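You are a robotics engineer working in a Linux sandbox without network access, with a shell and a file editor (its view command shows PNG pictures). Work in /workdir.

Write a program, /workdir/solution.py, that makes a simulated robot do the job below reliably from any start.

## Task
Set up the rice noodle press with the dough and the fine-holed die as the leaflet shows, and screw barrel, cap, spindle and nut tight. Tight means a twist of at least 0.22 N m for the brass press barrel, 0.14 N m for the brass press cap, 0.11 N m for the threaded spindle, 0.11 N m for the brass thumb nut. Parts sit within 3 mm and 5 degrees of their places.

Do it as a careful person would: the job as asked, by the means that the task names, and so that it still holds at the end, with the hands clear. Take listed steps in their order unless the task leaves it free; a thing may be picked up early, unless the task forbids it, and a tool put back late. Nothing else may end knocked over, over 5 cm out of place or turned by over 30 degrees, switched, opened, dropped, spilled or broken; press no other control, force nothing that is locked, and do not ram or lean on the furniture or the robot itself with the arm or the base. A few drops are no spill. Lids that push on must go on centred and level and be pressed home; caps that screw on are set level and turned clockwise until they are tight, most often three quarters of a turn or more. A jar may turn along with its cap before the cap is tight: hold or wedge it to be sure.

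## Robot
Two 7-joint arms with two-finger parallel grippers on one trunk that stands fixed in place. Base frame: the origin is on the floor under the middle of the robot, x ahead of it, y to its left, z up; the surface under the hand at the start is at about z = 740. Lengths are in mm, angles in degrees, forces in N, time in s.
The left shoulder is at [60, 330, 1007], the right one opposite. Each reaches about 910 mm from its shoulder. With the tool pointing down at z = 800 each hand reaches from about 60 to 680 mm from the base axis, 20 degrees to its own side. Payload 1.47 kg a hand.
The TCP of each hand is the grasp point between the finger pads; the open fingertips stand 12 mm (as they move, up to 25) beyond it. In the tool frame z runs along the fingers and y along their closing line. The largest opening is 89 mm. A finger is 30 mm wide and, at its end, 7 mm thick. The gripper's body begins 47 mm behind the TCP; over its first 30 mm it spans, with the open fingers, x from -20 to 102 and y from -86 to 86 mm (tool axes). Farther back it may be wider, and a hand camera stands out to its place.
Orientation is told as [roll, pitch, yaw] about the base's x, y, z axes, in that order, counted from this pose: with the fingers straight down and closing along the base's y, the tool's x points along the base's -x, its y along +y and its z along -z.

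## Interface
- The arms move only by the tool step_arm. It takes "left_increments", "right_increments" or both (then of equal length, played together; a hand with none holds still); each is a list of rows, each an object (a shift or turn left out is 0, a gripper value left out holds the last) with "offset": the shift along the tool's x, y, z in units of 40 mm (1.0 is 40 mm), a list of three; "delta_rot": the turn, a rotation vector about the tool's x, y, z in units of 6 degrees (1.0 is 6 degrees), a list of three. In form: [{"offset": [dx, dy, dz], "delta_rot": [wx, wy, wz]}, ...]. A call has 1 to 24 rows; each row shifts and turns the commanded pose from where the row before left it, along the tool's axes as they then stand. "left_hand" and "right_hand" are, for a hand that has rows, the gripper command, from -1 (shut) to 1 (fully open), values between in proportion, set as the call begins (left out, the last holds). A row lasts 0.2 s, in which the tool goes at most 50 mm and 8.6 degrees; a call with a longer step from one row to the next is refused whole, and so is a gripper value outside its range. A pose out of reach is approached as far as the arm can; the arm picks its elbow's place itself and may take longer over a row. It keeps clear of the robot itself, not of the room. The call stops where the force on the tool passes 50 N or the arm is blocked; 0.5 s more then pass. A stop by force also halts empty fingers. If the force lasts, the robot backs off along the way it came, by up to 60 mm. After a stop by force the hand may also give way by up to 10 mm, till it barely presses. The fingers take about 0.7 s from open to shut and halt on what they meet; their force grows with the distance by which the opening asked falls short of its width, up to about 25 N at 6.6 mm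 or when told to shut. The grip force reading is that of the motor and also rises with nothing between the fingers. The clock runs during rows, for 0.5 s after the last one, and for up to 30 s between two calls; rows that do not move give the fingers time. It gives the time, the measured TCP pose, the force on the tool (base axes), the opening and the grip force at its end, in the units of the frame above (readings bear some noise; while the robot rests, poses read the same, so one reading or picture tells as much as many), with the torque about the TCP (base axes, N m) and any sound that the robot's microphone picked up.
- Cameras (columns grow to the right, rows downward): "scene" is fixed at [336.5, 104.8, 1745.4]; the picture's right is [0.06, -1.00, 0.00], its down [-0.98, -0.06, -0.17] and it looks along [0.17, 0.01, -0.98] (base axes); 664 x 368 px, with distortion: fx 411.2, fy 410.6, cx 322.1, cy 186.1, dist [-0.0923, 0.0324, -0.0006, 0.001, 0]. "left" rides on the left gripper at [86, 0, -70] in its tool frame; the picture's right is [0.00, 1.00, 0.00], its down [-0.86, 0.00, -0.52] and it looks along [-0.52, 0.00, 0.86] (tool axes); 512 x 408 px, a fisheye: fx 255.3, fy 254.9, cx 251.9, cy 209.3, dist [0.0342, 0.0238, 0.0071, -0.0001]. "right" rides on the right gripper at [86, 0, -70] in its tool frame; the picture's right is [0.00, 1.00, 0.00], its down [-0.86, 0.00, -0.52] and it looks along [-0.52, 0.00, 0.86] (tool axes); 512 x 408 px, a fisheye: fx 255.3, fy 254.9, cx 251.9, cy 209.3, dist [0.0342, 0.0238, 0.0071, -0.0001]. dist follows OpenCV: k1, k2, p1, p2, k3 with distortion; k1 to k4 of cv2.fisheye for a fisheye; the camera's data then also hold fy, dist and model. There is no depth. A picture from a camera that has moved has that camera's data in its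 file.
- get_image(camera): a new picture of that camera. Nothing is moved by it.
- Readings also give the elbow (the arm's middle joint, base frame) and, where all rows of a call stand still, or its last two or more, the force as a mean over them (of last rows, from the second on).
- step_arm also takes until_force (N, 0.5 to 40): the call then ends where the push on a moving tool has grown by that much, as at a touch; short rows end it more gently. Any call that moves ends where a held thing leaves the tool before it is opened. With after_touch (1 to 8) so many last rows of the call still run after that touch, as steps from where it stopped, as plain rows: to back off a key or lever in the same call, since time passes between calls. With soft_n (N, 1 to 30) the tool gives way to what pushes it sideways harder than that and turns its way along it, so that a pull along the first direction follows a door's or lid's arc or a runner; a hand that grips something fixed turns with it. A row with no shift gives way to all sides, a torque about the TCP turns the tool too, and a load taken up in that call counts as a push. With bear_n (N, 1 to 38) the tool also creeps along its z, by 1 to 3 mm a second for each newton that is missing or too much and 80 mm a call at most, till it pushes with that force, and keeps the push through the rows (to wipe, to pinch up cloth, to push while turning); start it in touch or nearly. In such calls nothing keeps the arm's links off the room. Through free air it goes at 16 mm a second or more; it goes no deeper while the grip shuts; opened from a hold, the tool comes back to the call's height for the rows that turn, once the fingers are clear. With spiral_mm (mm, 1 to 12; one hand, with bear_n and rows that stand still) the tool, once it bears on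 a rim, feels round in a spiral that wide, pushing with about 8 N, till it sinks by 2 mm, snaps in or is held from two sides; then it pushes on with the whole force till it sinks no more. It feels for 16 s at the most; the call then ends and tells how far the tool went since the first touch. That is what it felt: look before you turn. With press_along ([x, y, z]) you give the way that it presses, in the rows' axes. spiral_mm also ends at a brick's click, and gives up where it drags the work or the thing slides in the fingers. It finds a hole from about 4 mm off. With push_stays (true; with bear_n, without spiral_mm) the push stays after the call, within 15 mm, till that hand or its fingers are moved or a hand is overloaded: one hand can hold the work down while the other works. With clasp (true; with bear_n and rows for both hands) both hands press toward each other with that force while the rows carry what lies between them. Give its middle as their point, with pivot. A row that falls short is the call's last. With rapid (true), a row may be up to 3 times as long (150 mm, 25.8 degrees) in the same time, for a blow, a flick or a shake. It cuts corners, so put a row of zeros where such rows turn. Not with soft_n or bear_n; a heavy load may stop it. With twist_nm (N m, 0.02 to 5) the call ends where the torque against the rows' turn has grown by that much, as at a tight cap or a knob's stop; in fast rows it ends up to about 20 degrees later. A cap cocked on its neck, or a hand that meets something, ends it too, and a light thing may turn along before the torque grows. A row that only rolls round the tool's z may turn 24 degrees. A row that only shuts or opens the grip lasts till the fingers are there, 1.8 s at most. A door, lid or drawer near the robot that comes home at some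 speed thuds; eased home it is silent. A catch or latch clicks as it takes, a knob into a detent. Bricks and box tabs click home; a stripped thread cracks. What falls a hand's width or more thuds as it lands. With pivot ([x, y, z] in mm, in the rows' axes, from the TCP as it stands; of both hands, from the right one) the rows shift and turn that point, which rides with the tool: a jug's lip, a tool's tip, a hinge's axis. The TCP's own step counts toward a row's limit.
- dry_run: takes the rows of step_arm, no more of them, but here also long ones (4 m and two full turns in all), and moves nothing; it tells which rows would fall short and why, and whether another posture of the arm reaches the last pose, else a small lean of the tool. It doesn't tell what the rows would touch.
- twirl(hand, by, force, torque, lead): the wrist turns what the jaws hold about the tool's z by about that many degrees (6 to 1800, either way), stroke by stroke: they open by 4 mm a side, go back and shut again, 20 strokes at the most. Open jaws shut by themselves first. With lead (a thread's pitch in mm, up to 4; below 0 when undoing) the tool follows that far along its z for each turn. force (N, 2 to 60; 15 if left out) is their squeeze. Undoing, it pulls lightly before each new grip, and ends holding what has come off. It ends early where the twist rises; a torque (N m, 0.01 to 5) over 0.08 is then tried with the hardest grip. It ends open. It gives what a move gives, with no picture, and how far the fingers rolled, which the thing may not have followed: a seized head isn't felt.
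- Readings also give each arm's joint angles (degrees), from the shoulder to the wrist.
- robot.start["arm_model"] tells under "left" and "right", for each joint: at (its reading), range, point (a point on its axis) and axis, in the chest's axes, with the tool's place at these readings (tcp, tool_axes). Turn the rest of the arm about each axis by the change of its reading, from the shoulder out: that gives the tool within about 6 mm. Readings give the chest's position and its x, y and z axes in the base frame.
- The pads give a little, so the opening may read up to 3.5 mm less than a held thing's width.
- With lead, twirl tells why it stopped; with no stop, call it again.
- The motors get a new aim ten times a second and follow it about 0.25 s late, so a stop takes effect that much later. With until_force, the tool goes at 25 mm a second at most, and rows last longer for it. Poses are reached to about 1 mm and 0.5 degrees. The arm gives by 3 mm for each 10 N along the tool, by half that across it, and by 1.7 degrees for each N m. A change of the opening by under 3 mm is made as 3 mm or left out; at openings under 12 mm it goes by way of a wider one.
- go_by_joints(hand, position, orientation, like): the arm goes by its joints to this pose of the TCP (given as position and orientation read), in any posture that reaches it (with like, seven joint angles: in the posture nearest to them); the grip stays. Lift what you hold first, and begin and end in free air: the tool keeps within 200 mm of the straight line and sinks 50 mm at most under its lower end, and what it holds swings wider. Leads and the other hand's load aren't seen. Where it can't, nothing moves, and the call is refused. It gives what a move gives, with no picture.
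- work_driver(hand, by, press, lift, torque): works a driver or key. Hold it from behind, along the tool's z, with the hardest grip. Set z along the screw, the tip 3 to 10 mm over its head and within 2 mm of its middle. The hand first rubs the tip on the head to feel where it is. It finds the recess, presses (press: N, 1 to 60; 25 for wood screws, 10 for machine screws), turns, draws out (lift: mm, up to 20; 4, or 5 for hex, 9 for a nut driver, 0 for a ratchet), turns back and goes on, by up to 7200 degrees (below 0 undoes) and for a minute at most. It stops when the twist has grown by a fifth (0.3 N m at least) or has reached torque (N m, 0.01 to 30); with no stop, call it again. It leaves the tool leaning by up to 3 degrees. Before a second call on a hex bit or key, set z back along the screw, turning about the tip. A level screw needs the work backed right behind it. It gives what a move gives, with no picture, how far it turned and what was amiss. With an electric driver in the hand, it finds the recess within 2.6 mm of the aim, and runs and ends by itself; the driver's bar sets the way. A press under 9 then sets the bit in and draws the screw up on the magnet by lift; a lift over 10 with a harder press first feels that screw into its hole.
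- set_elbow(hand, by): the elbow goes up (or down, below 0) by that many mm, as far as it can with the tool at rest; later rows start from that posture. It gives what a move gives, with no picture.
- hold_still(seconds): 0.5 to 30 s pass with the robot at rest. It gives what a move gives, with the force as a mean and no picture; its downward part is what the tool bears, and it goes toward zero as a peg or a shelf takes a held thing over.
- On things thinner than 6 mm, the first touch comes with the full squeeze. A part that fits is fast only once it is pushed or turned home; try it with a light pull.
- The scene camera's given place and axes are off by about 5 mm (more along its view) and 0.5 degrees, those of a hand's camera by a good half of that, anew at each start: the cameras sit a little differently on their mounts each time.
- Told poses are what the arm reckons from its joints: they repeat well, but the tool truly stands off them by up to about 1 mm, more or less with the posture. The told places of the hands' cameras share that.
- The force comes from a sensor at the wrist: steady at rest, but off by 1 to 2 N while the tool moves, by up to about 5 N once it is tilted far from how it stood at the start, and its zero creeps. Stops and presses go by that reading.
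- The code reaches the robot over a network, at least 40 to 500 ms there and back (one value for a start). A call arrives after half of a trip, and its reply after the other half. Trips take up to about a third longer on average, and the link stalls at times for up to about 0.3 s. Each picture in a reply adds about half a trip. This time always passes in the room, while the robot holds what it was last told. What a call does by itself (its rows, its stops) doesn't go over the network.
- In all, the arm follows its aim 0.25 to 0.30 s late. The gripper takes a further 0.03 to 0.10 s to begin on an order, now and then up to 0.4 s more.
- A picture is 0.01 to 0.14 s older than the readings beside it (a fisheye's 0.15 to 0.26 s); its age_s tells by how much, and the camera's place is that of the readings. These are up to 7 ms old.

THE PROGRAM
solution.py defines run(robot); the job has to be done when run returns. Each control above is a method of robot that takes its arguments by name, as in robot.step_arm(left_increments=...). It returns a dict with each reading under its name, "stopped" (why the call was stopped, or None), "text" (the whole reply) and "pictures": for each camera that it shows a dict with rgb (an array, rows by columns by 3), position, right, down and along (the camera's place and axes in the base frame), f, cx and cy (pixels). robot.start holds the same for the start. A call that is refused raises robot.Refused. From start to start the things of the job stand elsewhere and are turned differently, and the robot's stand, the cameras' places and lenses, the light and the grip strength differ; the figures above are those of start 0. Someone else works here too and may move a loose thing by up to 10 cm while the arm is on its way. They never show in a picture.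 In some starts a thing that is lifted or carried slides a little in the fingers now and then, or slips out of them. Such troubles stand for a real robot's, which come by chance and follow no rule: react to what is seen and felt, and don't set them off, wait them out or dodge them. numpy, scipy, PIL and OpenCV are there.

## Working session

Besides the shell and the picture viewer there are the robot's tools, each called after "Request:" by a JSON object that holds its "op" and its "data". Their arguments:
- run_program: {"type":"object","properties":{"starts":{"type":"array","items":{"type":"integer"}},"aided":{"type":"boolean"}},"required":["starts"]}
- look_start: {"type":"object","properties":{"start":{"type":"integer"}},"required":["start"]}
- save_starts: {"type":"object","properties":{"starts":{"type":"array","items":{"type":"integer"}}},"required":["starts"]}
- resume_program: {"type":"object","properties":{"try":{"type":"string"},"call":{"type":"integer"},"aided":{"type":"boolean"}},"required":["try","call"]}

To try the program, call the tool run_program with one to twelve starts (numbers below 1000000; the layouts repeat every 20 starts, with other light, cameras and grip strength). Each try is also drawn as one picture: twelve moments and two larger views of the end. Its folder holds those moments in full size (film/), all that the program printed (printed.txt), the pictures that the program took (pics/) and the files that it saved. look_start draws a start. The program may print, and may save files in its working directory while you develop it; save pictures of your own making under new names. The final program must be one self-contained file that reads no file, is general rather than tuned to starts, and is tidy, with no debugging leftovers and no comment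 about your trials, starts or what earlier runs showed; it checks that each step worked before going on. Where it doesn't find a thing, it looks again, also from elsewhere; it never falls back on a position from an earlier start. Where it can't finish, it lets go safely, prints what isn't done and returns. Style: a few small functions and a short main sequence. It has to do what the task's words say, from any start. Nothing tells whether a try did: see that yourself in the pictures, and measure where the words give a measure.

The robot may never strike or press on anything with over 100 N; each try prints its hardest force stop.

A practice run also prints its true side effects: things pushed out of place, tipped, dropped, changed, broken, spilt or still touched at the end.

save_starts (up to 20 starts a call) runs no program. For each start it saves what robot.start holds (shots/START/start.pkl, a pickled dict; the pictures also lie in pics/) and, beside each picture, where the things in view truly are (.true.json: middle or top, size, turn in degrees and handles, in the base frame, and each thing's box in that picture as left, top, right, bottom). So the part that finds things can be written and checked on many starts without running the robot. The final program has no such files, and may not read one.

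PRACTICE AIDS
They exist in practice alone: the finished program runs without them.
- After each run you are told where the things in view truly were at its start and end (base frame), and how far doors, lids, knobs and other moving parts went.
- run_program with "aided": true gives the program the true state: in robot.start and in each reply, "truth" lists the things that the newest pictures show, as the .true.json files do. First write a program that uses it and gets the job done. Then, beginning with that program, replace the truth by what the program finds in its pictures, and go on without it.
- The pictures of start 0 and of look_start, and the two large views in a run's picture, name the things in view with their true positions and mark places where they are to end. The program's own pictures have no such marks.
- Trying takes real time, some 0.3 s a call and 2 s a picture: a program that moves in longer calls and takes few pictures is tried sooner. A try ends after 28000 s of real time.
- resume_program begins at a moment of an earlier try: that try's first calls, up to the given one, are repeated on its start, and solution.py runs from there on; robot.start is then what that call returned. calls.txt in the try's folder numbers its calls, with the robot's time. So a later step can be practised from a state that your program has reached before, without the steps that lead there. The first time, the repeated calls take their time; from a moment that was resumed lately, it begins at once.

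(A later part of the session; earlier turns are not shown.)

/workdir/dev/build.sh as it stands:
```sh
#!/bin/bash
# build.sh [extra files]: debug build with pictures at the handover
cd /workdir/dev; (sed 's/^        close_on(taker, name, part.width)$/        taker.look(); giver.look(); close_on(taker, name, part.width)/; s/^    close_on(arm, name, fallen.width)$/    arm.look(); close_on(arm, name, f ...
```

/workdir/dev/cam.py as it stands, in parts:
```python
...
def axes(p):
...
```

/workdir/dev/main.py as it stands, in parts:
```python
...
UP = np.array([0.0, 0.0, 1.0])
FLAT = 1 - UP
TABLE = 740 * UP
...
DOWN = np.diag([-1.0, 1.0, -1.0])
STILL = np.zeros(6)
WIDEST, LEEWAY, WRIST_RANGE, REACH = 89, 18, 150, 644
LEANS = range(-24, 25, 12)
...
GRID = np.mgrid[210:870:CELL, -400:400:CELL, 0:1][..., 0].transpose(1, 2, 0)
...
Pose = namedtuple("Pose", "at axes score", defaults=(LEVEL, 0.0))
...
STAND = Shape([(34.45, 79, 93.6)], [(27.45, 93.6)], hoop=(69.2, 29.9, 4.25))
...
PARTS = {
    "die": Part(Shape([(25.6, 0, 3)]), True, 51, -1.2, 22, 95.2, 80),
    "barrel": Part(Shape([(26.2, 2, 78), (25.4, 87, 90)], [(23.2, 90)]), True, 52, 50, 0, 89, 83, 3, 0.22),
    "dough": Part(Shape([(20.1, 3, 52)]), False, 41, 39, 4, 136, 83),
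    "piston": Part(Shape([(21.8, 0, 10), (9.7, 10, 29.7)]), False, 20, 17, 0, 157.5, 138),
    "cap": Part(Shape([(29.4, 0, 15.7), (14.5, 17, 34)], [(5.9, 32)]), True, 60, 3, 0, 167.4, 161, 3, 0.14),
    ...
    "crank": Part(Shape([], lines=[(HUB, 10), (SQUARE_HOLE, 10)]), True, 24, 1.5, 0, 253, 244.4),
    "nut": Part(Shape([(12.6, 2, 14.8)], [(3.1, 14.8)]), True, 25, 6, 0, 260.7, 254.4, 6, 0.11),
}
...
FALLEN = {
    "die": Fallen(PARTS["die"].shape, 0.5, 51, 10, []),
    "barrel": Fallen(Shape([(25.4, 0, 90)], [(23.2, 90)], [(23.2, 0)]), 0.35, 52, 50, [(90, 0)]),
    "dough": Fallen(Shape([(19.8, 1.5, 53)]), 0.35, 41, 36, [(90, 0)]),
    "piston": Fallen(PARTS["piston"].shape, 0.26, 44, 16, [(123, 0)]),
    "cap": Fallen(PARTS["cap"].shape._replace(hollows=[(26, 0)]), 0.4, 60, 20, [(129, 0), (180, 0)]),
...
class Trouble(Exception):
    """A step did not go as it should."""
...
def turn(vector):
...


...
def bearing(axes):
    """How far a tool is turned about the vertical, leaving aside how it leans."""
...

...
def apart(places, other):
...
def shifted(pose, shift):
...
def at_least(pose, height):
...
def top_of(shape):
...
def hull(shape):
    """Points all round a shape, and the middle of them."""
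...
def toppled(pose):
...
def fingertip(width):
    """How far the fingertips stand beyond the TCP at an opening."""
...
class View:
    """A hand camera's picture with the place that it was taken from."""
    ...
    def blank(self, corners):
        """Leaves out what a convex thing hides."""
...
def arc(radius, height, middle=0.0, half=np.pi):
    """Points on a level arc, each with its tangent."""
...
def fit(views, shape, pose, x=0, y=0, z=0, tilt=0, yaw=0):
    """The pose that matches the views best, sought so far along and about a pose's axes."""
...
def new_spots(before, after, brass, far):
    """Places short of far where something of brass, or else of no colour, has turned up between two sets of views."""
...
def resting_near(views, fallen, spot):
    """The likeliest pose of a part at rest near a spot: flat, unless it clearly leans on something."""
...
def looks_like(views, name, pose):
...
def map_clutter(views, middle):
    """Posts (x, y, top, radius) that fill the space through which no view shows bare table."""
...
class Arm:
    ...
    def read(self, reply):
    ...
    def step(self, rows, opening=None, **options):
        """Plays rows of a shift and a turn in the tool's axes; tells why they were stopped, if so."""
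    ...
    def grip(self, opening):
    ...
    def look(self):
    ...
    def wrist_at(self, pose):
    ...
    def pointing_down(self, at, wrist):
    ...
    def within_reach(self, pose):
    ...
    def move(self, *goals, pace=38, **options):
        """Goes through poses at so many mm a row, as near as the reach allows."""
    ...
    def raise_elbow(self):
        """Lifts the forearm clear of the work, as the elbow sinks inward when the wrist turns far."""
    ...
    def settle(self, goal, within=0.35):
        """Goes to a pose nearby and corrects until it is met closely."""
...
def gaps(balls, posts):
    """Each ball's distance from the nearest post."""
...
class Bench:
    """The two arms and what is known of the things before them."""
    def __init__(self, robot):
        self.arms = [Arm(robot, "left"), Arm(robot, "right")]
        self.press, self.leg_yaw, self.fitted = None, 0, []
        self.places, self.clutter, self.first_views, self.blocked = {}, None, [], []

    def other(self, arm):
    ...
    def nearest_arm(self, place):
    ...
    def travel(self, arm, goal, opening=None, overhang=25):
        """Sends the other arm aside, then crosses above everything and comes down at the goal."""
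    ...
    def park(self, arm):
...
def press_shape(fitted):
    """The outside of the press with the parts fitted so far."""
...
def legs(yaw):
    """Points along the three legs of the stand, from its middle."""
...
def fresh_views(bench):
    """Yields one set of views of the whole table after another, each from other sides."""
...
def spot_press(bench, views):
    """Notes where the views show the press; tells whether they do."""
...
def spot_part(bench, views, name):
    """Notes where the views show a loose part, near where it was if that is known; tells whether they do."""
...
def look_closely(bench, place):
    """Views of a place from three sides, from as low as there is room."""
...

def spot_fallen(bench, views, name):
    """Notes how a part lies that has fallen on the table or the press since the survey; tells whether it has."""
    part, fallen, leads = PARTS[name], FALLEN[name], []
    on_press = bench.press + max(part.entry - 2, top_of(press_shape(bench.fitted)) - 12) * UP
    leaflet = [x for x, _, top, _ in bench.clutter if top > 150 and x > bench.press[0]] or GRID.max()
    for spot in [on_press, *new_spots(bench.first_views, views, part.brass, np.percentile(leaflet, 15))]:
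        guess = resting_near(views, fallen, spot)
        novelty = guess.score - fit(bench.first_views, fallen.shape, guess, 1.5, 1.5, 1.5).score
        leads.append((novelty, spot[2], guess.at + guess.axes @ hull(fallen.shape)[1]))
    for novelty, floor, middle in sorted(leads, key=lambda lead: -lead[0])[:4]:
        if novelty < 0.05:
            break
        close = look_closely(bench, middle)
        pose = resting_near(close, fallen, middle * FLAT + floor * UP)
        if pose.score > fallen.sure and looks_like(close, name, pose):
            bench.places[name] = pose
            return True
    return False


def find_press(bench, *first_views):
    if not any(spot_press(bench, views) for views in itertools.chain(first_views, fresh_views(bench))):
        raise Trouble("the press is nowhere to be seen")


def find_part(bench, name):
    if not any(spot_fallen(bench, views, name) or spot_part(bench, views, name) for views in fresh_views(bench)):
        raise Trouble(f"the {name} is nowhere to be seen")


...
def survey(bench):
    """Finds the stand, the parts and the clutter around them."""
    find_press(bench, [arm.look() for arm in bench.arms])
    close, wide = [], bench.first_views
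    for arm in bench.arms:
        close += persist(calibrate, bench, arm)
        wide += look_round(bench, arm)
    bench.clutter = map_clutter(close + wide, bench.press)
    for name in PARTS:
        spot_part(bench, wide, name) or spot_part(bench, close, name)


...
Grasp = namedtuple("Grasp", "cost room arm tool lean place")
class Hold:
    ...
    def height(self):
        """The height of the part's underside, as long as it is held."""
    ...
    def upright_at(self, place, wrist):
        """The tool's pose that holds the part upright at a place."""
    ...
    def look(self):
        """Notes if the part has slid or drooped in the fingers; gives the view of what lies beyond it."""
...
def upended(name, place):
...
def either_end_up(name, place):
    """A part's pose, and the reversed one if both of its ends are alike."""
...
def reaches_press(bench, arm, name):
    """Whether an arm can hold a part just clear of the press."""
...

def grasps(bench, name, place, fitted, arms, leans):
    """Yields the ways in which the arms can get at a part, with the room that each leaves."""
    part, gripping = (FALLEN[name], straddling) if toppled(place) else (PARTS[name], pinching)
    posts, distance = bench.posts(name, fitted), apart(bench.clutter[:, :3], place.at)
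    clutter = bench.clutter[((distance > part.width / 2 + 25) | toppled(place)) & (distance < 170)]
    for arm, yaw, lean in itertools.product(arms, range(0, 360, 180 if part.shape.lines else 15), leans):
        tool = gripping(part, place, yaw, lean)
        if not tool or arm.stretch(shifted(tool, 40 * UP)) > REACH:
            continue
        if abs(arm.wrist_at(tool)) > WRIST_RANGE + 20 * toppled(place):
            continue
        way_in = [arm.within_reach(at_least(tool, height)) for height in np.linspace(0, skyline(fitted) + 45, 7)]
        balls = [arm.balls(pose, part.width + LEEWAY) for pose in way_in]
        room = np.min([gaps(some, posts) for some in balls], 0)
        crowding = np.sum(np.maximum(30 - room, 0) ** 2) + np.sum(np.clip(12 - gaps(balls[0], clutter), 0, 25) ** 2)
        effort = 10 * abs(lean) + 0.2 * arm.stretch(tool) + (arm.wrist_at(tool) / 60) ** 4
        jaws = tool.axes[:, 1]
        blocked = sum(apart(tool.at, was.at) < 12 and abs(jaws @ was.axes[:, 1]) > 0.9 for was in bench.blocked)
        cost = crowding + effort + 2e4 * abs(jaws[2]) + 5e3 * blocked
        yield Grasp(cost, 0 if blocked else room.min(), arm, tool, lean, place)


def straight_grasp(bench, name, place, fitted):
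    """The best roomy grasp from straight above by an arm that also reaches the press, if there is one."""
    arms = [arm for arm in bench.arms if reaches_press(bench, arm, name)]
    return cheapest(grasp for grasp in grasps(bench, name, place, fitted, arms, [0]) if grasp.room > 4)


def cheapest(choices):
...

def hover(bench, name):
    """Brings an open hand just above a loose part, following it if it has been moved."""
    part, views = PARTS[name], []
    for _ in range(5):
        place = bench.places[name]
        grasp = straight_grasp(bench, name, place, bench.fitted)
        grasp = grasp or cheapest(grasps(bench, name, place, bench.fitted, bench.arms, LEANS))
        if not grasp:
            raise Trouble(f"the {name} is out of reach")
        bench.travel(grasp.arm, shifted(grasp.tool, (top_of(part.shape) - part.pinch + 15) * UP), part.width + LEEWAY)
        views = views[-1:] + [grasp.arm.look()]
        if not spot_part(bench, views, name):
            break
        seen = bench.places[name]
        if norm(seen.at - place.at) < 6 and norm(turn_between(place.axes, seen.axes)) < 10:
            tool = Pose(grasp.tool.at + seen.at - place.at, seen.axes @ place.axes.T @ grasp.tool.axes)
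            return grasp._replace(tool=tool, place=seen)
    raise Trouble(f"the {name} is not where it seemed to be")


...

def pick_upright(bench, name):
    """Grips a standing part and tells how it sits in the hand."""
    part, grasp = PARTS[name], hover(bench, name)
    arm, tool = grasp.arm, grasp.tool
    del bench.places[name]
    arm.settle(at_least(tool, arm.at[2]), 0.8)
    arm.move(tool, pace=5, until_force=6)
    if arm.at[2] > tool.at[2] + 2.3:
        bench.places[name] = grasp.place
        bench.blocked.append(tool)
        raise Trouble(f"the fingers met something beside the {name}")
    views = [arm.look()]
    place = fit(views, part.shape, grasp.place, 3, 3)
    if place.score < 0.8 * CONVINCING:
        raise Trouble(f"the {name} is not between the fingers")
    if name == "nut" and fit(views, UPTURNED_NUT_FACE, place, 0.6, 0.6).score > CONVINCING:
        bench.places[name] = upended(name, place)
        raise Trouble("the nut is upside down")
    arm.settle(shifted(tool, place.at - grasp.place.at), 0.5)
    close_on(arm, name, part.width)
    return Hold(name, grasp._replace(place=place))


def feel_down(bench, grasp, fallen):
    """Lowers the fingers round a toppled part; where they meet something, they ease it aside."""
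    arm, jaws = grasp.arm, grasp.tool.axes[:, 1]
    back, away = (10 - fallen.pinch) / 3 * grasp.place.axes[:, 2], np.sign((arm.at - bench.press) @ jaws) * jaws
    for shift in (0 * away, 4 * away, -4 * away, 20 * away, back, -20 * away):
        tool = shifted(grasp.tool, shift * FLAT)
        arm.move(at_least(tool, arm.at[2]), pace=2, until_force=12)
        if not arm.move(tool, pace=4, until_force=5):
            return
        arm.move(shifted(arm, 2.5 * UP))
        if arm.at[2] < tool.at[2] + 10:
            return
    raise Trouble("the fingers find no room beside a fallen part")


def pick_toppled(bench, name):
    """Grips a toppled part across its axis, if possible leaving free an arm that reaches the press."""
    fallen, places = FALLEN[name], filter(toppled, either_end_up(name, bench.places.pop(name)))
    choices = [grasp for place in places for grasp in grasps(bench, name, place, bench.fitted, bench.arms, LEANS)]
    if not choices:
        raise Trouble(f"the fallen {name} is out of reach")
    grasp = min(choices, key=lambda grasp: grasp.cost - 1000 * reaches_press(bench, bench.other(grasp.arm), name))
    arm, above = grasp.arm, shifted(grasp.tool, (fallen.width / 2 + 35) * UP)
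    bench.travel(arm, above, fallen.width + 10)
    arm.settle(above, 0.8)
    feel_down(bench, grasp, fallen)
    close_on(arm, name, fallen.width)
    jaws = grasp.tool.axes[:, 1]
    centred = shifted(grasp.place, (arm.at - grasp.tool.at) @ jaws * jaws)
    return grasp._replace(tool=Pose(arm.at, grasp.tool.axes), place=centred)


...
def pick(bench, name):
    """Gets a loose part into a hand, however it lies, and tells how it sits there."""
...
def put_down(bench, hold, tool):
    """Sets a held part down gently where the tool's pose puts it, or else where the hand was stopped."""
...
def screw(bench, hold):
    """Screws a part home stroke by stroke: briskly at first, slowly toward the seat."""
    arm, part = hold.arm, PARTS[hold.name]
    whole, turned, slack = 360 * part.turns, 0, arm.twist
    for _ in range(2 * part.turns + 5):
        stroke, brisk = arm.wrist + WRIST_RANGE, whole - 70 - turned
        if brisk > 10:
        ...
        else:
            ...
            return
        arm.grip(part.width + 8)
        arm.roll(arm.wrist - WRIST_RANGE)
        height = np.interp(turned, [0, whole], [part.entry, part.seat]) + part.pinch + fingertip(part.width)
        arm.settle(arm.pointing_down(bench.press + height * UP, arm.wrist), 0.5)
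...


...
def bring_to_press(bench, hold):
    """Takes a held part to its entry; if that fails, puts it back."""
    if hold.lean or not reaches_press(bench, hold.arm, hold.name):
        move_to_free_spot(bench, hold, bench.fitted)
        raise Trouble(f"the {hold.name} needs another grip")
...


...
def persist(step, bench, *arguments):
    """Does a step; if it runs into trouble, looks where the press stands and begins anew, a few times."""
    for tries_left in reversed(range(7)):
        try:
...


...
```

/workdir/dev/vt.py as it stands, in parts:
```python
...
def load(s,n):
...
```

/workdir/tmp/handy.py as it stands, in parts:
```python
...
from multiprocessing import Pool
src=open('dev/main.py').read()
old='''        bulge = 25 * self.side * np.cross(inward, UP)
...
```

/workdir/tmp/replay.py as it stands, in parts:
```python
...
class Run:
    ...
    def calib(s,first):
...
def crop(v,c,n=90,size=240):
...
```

```bash
cd /workdir; python - <<'EOF'
s=open('dev/main.py').read()
def rep(a,b):
    global s
    assert s.count(a)==1,(s.count(a),a)
    s=s.replace(a,b)
rep('True, 25, 6, 0, 260.7, 254.4, 6, 0.11)','True, 25, 1.5, 0, 260.7, 254.4, 6, 0.11)')
rep('''    whole, turned, slack = 360 * part.turns, 0, arm.twist
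''','''    whole, turned, slack = 360 * part.turns, 0, arm.twist
    pinch = 6 if hold.name == "nut" else part.pinch  # The fingertips have to pass over the crank.
''')
rep('[part.entry, part.seat]) + part.pinch + fingertip','[part.entry, part.seat]) + pinch + fingertip')
a=s.index('def spot_fallen'); b=s.index('def find_press')
s=s[:a]+'''def past_press(bench, view):
    """A view without the parts of it that the press fills."""
    view = copy.deepcopy(view)
    wires = [(arc(*STAND.hoop[:2], half=1.1 * np.pi)[:, :3], 4), *((leg, 7) for leg in np.split(legs(bench.leg_yaw), 3))]
    wires += [([low * UP, high * UP], radius + 4) for radius, low, high in press_shape(bench.fitted).drums]
    if "crank" in bench.fitted:
        lever = np.array([(0, 0, 5), (72, 0, 5), (72, 0, 50)])
        wires.append((lever @ bench.places["crank"].axes.T + PARTS["crank"].seat * UP, 18))
    for wire, radius in wires:
        for ends in itertools.pairwise(wire):
            view.blank(np.vstack([bench.press + end + arc(radius, 0)[:, :3] for end in ends]))
    return view


def inspect(bench, name, middle, floor):
    """Notes how a part lies near a place, looking from close by; tells whether it is there."""
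    views = look_closely(bench, middle)
    pose = resting_near(views, FALLEN[name], middle * FLAT + floor * UP)
    found = pose.score > FALLEN[name].sure and looks_like(views, name, pose)
    if found:
        bench.places[name] = pose
    return found


def spot_fallen(bench, views, name, spots):
    """Notes how a part lies that has fallen on the press or one of these spots; tells whether it has."""
    fallen, leads = FALLEN[name], []
    on_press = bench.press + max(PARTS[name].entry - 2, top_of(press_shape(bench.fitted)) - 12) * UP
    for spot in [on_press, *spots]:
        guess = resting_near(views, fallen, spot)
        novelty = guess.score - fit(bench.first_views, fallen.shape, guess, 1.5, 1.5, 1.5).score
        if novelty > max(0.05, 0.3 * guess.score):
            leads.append((novelty, guess.at + guess.axes @ hull(fallen.shape)[1], spot[2]))
    return any(inspect(bench, name, *lead[1:]) for lead in sorted(leads, key=lambda lead: -lead[0])[:4])


'''+s[b:]
rep('''    if not any(spot_fallen(bench, views, name) or spot_part(bench, views, name) for views in fresh_views(bench)):
        raise Trouble(f"the {name} is nowhere to be seen")
''','''    """Seeks a lost part from one side after another, uncovering what has rolled under the stand."""
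    leaflet = [x for x, _, top, _ in bench.clutter if top > 150 and x > bench.press[0]] or GRID.max()
    for views in fresh_views(bench):
        spots = new_spots(bench.first_views, [past_press(bench, view) for view in views], PARTS[name].brass)
        spots = [spot for spot in spots if spot[0] < np.percentile(leaflet, 15)][:8]
        if spot_fallen(bench, views, name, spots):
            return
        for spot in spots:
            if apart(spot, bench.press) < 90:
                slide_press(bench, spot)
                raise Trouble(f"the {name} seems to lie under the stand")
        if spot_part(bench, views, name):
            return
    raise Trouble(f"the {name} is nowhere to be seen")
''')
rep('''        spots = new_spots(bench.first_views, [past_press(bench, view) for view in views], PARTS[name].brass)
        spots = [spot for spot in spots if spot[0] < np.percentile(leaflet, 15)][:8]
''','''        clear = [past_press(bench, view) for view in views]
        spots = new_spots(bench.first_views, clear, PARTS[name].brass, np.percentile(leaflet, 15))
''')
open('dev/main.py','w').write(s)
EOF
cat > tmp/r2.py <<'EOF'
from replay import *
from types import SimpleNamespace as NS
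from multiprocessing import Pool
def view(d):
    p=dict(d['pic']); p['rgb']=cv2.imdecode(p['rgb'],1); return View(p,Pose(d['tcp']-TABLE,d['R']),d['w'],d['mount'],d['white'])
def one(f):
    D=pickle.load(open(f,'rb')); out=[]; i=0; first=None; seen=set()
    while i<len(D)-3:
        if 'find_part>fresh_views' in D[i]['tag']:
            first=first or [view(x) for x in D if x['tag']==':survey>look_round']
            d=D[i+3]; n=d['tag'].split(':')[0]; k={'die':'fine'}.get(n,n)
            t=[t for m,t in d['truth'].items() if k in m][0]; c=np.array(t['centre'])-TABLE
            if (n,*c//20) not in seen:
                seen.add((n,*c//20))
                V=[view(D[i+j]) for j in range(4)]
                b=NS(press=d['press'],fitted=d['fitted'],places={k:Pose(*p) for k,p in d['loose'].items()},leg_yaw=0); spot_press(b,V)
                S=new_spots(first,[past_press(b,v) for v in V],PARTS[n].brass,900); S0=new_spots(first,V,PARTS[n].brass,900)
                near=[s for s in S if apart(s,c)<40]; g=nov=0
                if near:
                    g=resting_near(V,FALLEN[n],near[0]); nov=g.score-fit(first,FALLEN[n].shape,g,1.5,1.5,1.5).score; g=g.score
                out.append((f[5:-9],i,n,'true',int(apart(c,b.press)),int(c[2]),'under',[int(apart(s,b.press)) for s in S if apart(s,b.press)<90],'hit',len(near),len([s for s in S0 if apart(s,c)<40]),round(g,2),round(nov,2)))
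            i+=4
        else: i+=1
    return out
if __name__=='__main__':
    with Pool(6) as P: R=sum(P.map(one,sum((glob.glob(f'runs/{r}_start*/data.pkl') for r in ('024','027','028','032','033')),[]),1),[])
    print(len(R))
    for r in R:
        if r[7] or r[4]<100 or (not r[9] and r[10]) or (r[9] and r[12]<.35*r[11]): print(*r)
    r=Run('036_start136',(496,21)).calib((5,13)); first=[r.view(i) for i in (11,12,19,20)]
    for ids in ((92,93,94,95),(102,103,104,105),(71,72,73,74)):
        V=[r.view(i) for i in ids]; b=NS(press=r.press,fitted=list(PARTS)[:7],places={'crank':Pose(0,turn(146*UP))},leg_yaw=0); spot_press(b,V)
        V=[past_press(b,v) for v in V]; print(np.array(new_spots(first,V,True,720))[:,:2].tolist())
    cv2.imwrite('tmp/a.png',np.hstack([crop(v,r.press+60*UP,240,360) for v in V]))
EOF
time python tmp/r2.py
```

```text
126
024_start49 45 barrel true 0 128 under [] hit 0 0 0 0
024_start55 27 die true 220 23 under [] hit 1 1 0.87 0.01
027_start52 58 cap true 92 22 under [] hit 0 0 0 0
027_start54 56 barrel true 1 128 under [] hit 0 0 0 0
027_start56 100 nut true 48 7 under [] hit 0 0 0 0
027_start50 113 nut true 96 13 under [] hit 0 0 0 0
028_start42 129 crank true 84 9 under [] hit 0 0 0 0
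028_start66 27 die true 90 1 under [] hit 0 0 0 0
032_start121 62 nut true 113 7 under [] hit 1 1 0.37 -0.05
033_start28 48 crank true 183 25 under [] hit 1 1 0.59 0.01
[[358.5, -19.0], [328.5, 140.0], [549.0, -188.5], [561.0, 65.0], [352.5, -187.0]]
[[360.0, -20.5], [327.0, 141.5], [559.5, 65.0], [351.0, -187.0], [405.0, -187.0]]
[[360.0, -19.0], [328.5, 141.5], [561.0, 63.5], [354.0, -187.0], [415.5, -187.0]]
real	3m26.754s
user	5m41.821s
sys	0m32.973s
```

View /workdir/tmp/a.png

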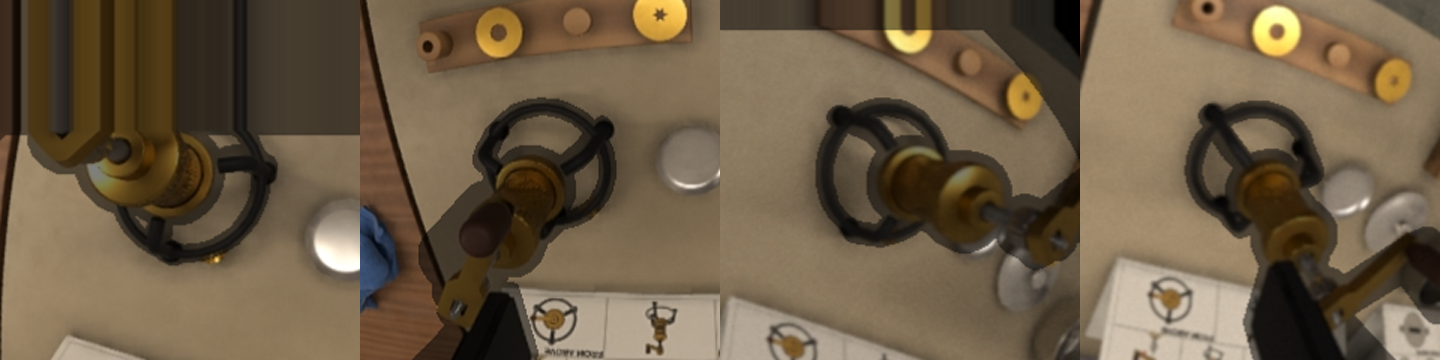

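```bash
cd /workdir; python - <<'EOF'
s=open('dev/main.py').read()
def rep(a,b):
    global s
    assert s.count(a)==1,(s.count(a),a)
    s=s.replace(a,b)
rep('''    wires = [(arc(*STAND.hoop[:2], half=1.1 * np.pi)[:, :3], 4), *((leg, 7) for leg in np.split(legs(bench.leg_yaw), 3))]
''','''    hoop = arc(*STAND.hoop[:2])[:, :3]
    wires = [([*hoop, hoop[0]], 4), *((leg, 7) for leg in np.split(legs(bench.leg_yaw), 3))]
''')
rep('''        if spot_fallen(bench, views, name, spots):
            return
        for spot in spots:
            if apart(spot, bench.press) < 90:
                slide_press(bench, spot)
                raise Trouble(f"the {name} seems to lie under the stand")
        if spot_part(bench, views, name):
            return
''','''        for spot in spots:
            if apart(spot, bench.press) < 85:
                slide_press(bench, spot)
                raise Trouble(f"the {name} was under the stand")
        if spot_fallen(bench, views, name, spots) or spot_part(bench, views, name):
            return
''')
rep('''        self.places, self.clutter, self.first_views, self.blocked = {}, None, [], []
''','''        self.places, self.clutter, self.blocked = {}, None, []
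        self.stand_views, self.first_views = [], []
''')
rep('close, wide = [], bench.first_views','close, wide = bench.stand_views, bench.first_views')
rep('''def grasps(bench, name, place, fitted, arms, leans):
''','''def approach(bench, arm, tool, opening, posts, clutter):
    """The cost of coming down to a pose among posts and clutter, and the room that it leaves."""
    way_in = [arm.within_reach(at_least(tool, height)) for height in np.linspace(0, posts[:, 2].max() + 45, 7)]
    balls = [arm.balls(pose, opening) for pose in way_in]
    room = np.min([gaps(some, posts) for some in balls], 0)
    crowding = np.sum(np.maximum(30 - room, 0) ** 2) + np.sum(np.clip(12 - gaps(balls[0], clutter), 0, 25) ** 2)
    effort = 0.2 * arm.stretch(tool) + (arm.wrist_at(tool) / 60) ** 4
    jaws = tool.axes[:, 1]
    blocked = sum(apart(tool.at, was.at) < 12 and abs(jaws @ was.axes[:, 1]) > 0.9 for was in bench.blocked)
    return crowding + effort + 2e4 * abs(jaws[2]) + 5e3 * blocked, 0 if blocked else room.min()


def grasps(bench, name, place, fitted, arms, leans):
''')
a=s.index('        way_in = [arm.within_reach(at_least(tool, height)) for height in np.linspace(0, skyline'); b=s.index('def straight_grasp')
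s=s[:a]+'''        cost, room = approach(bench, arm, tool, part.width + LEEWAY, posts, clutter)
        yield Grasp(cost + 10 * abs(lean), room, arm, tool, lean, place)


def all_grasps(bench, name, place):
    """The ways to get at a part now, by either end if it has toppled."""
    poses = filter(toppled, either_end_up(name, place)) if toppled(place) else [place]
    return [grasp for pose in poses for grasp in grasps(bench, name, pose, bench.fitted, bench.arms, LEANS)]


'''+s[b:]
rep('''        grasp = straight_grasp(bench, name, place, bench.fitted)
        grasp = grasp or cheapest(grasps(bench, name, place, bench.fitted, bench.arms, LEANS))
''','''        grasp = straight_grasp(bench, name, place, bench.fitted) or cheapest(all_grasps(bench, name, place))
''')
rep('''    fallen, places = FALLEN[name], filter(toppled, either_end_up(name, bench.places.pop(name)))
    choices = [grasp for place in places for grasp in grasps(bench, name, place, bench.fitted, bench.arms, LEANS)]
''','''    fallen, choices = FALLEN[name], all_grasps(bench, name, bench.places.pop(name))
''')
rep('''def hover(bench, name):
''','''def pushes(bench, spot):
    """Yields the ways to push the stand by its hoop from a spot to a new place."""
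    posts = np.vstack([bench.posts(None, bench.fitted)[1:], (*spot[:2], 25, 15)])
    around = np.vstack([posts, bench.clutter])
    around = around[apart(around[:, :3], bench.press) > 105]
    feet = bench.press + legs(bench.leg_yaw)[3::4]
    for arm, yaw in itertools.product(bench.arms, range(0, 360, 10)):
        way = turn(yaw * UP)[:, 0]
        tool = Pose(bench.press - 98 * way + 39 * UP, turn(yaw * UP) @ turn([0, -12, 0]) @ DOWN)
        if abs(arm.wrist_at(tool)) > WRIST_RANGE or arm.stretch(shifted(tool, 100 * way)) > REACH:
            continue
        cost, room = approach(bench, arm, tool, 50, posts, around)
        for length in (45, 65, 85):
            goal = bench.press + length * way
            swept = apart(np.linspace(feet, feet + length * way, 9), spot).min()
            stretch = bench.nearest_arm(goal).stretch(Pose(goal + 300 * UP, DOWN))
            lacks = (150 - apart(goal, spot), 3 * (90 - apart(around[:, :3], goal).min()), 3 * (35 - swept),
                     5 * (stretch - REACH))
            yield Grasp(cost + 5 * length + np.sum(np.maximum(lacks, 0) ** 2), room, arm, tool, 0, Pose(goal))


def slide_press(bench, spot):
    """Eases the stand over bare table, away from a spot that it hems in."""
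    views = next(fresh_views(bench))
    find_press(bench, views)
    bench.clutter = map_clutter(bench.stand_views + bench.first_views + views, bench.press)
    push = cheapest(pushes(bench, spot))
    arm, shift = push.arm, push.place.at - bench.press
    gap = 12 * shift / norm(shift)
    arm.raise_elbow()
    bench.travel(arm, push.tool, 50)
    arm.move(shifted(push.tool, shift + gap), pace=4, until_force=20)
    arm.move(shifted(arm, -gap))
    bench.blocked.clear()


def hemmed_in(bench, name):
    """Whether the press leaves no room to get at a part on the table."""
    place = bench.places[name]
    close = place.at[2] < 60 and apart(place.at, bench.press) < 140
    return close and all(grasp.room <= 0 for grasp in all_grasps(bench, name, place))


def hover(bench, name):
''')
rep('''def pick_upright(bench, name):
''','''def reach_round(bench, name, grasp):
    """Lowers the fingers round a standing part, off its middle if it is narrower than they and they need to."""
    arm = grasp.arm
    for aside in (0, 8, -8) if name == "nut" else [0]:
        tool = shifted(grasp.tool, aside * grasp.tool.axes[:, 0] * FLAT)
        arm.settle(at_least(tool, arm.at[2]), 0.8)
        arm.move(tool, pace=5, until_force=6)
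        if arm.at[2] < tool.at[2] + 2.3:
            return tool
        arm.move(shifted(arm, 6 * UP))
    bench.blocked.append(grasp.tool)
    raise Trouble(f"the fingers met something beside the {name}")


def pick_upright(bench, name):
''')
rep('''    arm, tool = grasp.arm, grasp.tool
    del bench.places[name]
    arm.settle(at_least(tool, arm.at[2]), 0.8)
    arm.move(tool, pace=5, until_force=6)
    if arm.at[2] > tool.at[2] + 2.3:
        bench.places[name] = grasp.place
        bench.blocked.append(tool)
        raise Trouble(f"the fingers met something beside the {name}")
''','''    arm, tool = grasp.arm, reach_round(bench, name, grasp)
    del bench.places[name]
''')
rep('''    if hold.lean or not reaches_press(bench, hold.arm, hold.name):
''','''    off_middle = hold.name == "nut" and abs(hold.offset[0]) > 4
    if hold.lean or off_middle or not reaches_press(bench, hold.arm, hold.name):
''')
rep('''def feel_down(bench, grasp, fallen):
''','''def tip_over(bench, name):
    """Tips a squat part from its side onto its base with the edge of the shut fingers, and looks how it lies."""
    place = bench.places.pop(name)
    grasp = cheapest(all_grasps(bench, name, place) + all_grasps(bench, name, upended(name, place)))
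    if not grasp:
        raise Trouble(f"the fallen {name} is out of reach")
    arm, axes, axis = grasp.arm, grasp.tool.axes, place.axes[:, 2]
    corner = fingertip(0) * axes[:, 2] - 15 * np.sign(axis @ axes[:, 0]) * axes[:, 0]
    start = Pose(place.at + 22 * axis + 7.5 * UP - corner, axes)
    bench.travel(arm, shifted(start, 25 * UP), 0)
    arm.settle(shifted(start, 20 * UP), 0.8)
    arm.move(start, pace=4, until_force=5)
    arm.move(shifted(start, -33 * axis * FLAT), pace=2.5, until_force=6)
    arm.move(shifted(arm, 30 * UP))
    if not inspect(bench, name, place.at - 10 * axis, 0):
        raise Trouble(f"the {name} has rolled away")


def feel_down(bench, grasp, fallen):
''')
rep('''    for arm in bench.arms:
        arm.raise_elbow()
    if toppled(bench.places[name]):
''','''    if hemmed_in(bench, name):
        slide_press(bench, bench.places[name].at)
        if toppled(bench.places[name]):
            del bench.places[name]
        raise Trouble(f"the {name} was too close to the stand")
    for arm in bench.arms:
        arm.raise_elbow()
    for _ in range(2):
        if name == "nut" and abs(bench.places[name].axes[2, 2]) < 0.5:
            tip_over(bench, name)
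    if toppled(bench.places[name]):
''')
rep('for tries_left in reversed(range(7)):','for tries_left in reversed(range(9)):')
open('dev/main.py','w').write(s)
EOF
cat > dev/drop4.py <<'EOF'


def run(robot):
    """Test rig: lets the nut fall on the table or into the stand, and fetches it again."""
    rng = np.random.default_rng(int(robot.start['pictures']['left']['rgb'].sum()))
    bench = Bench(robot); survey(bench)
    def true():
        arm.look(); t = [t for n, t in robot.truth.items() if 'nut' in n][0]
        return t['centre'], t['tilt'], round(apart(np.array(t['centre']), bench.press))
    def fetch(bench, name):
        hold = pick(bench, name); hold.arm.move(shifted(hold.arm, 20 * UP)); hold.height()
        return hold
    def install(bench, name):
        return fetch(bench, name)
    hold = persist(install, bench, 'nut')
    for mode in ['stand' if rng.random() < 0.4 else 'table', 'table']:
        arm = hold.arm
        if robot.t > 400: break
        try:
            if mode == 'stand':
                at = bench.press + turn((bench.leg_yaw + 60 + 120 * rng.integers(3)) * UP) @ [50, 0, 100]
                bench.travel(arm, hold.upright_at(at, 0))
            else:
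                bench.travel(arm, at_least(arm, 125), overhang=-40)
                arm.move(Pose(arm.at, turn(bearing(arm.axes) * UP) @ turn([0, 45, 0]) @ DOWN))
            arm.grip(33); arm.step([STILL] * 10); arm.move(at_least(arm, 180)); arm.move(arm.pointing_down(arm.at, 0))
        except Trouble:
            pass
        print('DROPPED', mode, robot.n, *true())
        try:
            hold = persist(install, bench, 'nut'); arm = hold.arm
            print('GOT', robot.n, robot.t, *true(), hold.offset, hold.lean)
        except Trouble:
            print('LOST'); return
    put_down(bench, hold, hold.origin); bench.park(hold.arm)
EOF
dev/build.sh drop4.py; awk 'length>120' dev/main.py
cat > tmp/r3.py <<'EOF'
from replay import *
import time
class R: Refused=Exception; start=pickle.load(open('shots/5/start.pkl','rb'))
for name,press,cal,first,ids,spot,yaw in (('036_start136',(496,21),(5,13),(11,12,19,20),(92,93,94,95),(558,62,0.),146),):
    r=Run(name,press).calib(cal); b=Bench(R); b.press=r.press; b.fitted=list(PARTS)[:7]; b.places={n:Pose(r.press,turn(yaw*UP)) for n in b.fitted}
    V=[r.view(i) for i in ids]; spot_press(b,V); b.clutter=map_clutter([r.view(i) for i in range(5,21)]+V,b.press)
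    for spot in [np.array(spot)]+[b.press+turn(a*UP)@[70,0,0] for a in range(0,360,60)]:
        t=time.time(); p=cheapest(pushes(b,spot)); print(spot,round(p.cost),round(p.room),p.arm.hand,p.tool.at,p.place.at-b.press,round(apart(p.place.at,spot)),round(time.time()-t,1))
    b.places['nut']=Pose(b.press+[-72,0,0]); print(hemmed_in(b,'nut'))
    im=np.zeros((660,800,3),np.uint8)
    for x,y,t,_ in b.clutter: cv2.circle(im,(int(400-y),int(870-x)),5,(0,int(95+t),0),-1)
    cv2.circle(im,(int(400-b.press[1]),int(870-b.press[0])),75,(0,0,255),1); cv2.imwrite('tmp/a.png',im)
EOF
python tmp/r3.py
```

```text
[558.  62.   0.] 812 19 left [512.33 117.26  39.  ] [-14.76 -83.71   0.  ] 147 0.3
[565.31  20.75   0.  ] 9877 31 left [528.83 112.84  39.  ] [-29.07 -79.87   0.  ] 127 0.3
[530.31  81.37   0.  ] 1867 3 left [528.83 112.84  39.  ] [-29.07 -79.87   0.  ] 154 0.2
[460.31  81.37   0.  ] 9462 26 left [528.83 112.84  39.  ] [-29.07 -79.87   0.  ] 141 0.2
[425.31  20.75   0.  ] 2218 3 right [398.8    3.73  39.  ] [83.71 14.76  0.  ] 154 0.2
[460.31 -39.87   0.  ] 9826 15 right [403.22 -12.77  39.  ] [79.87 29.07  0.  ] 146 0.2
[530.31 -39.87   0.  ] 1884 3 right [558.31 -54.32  39.  ] [-41.78  49.79   0.  ] 134 0.2
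True
```

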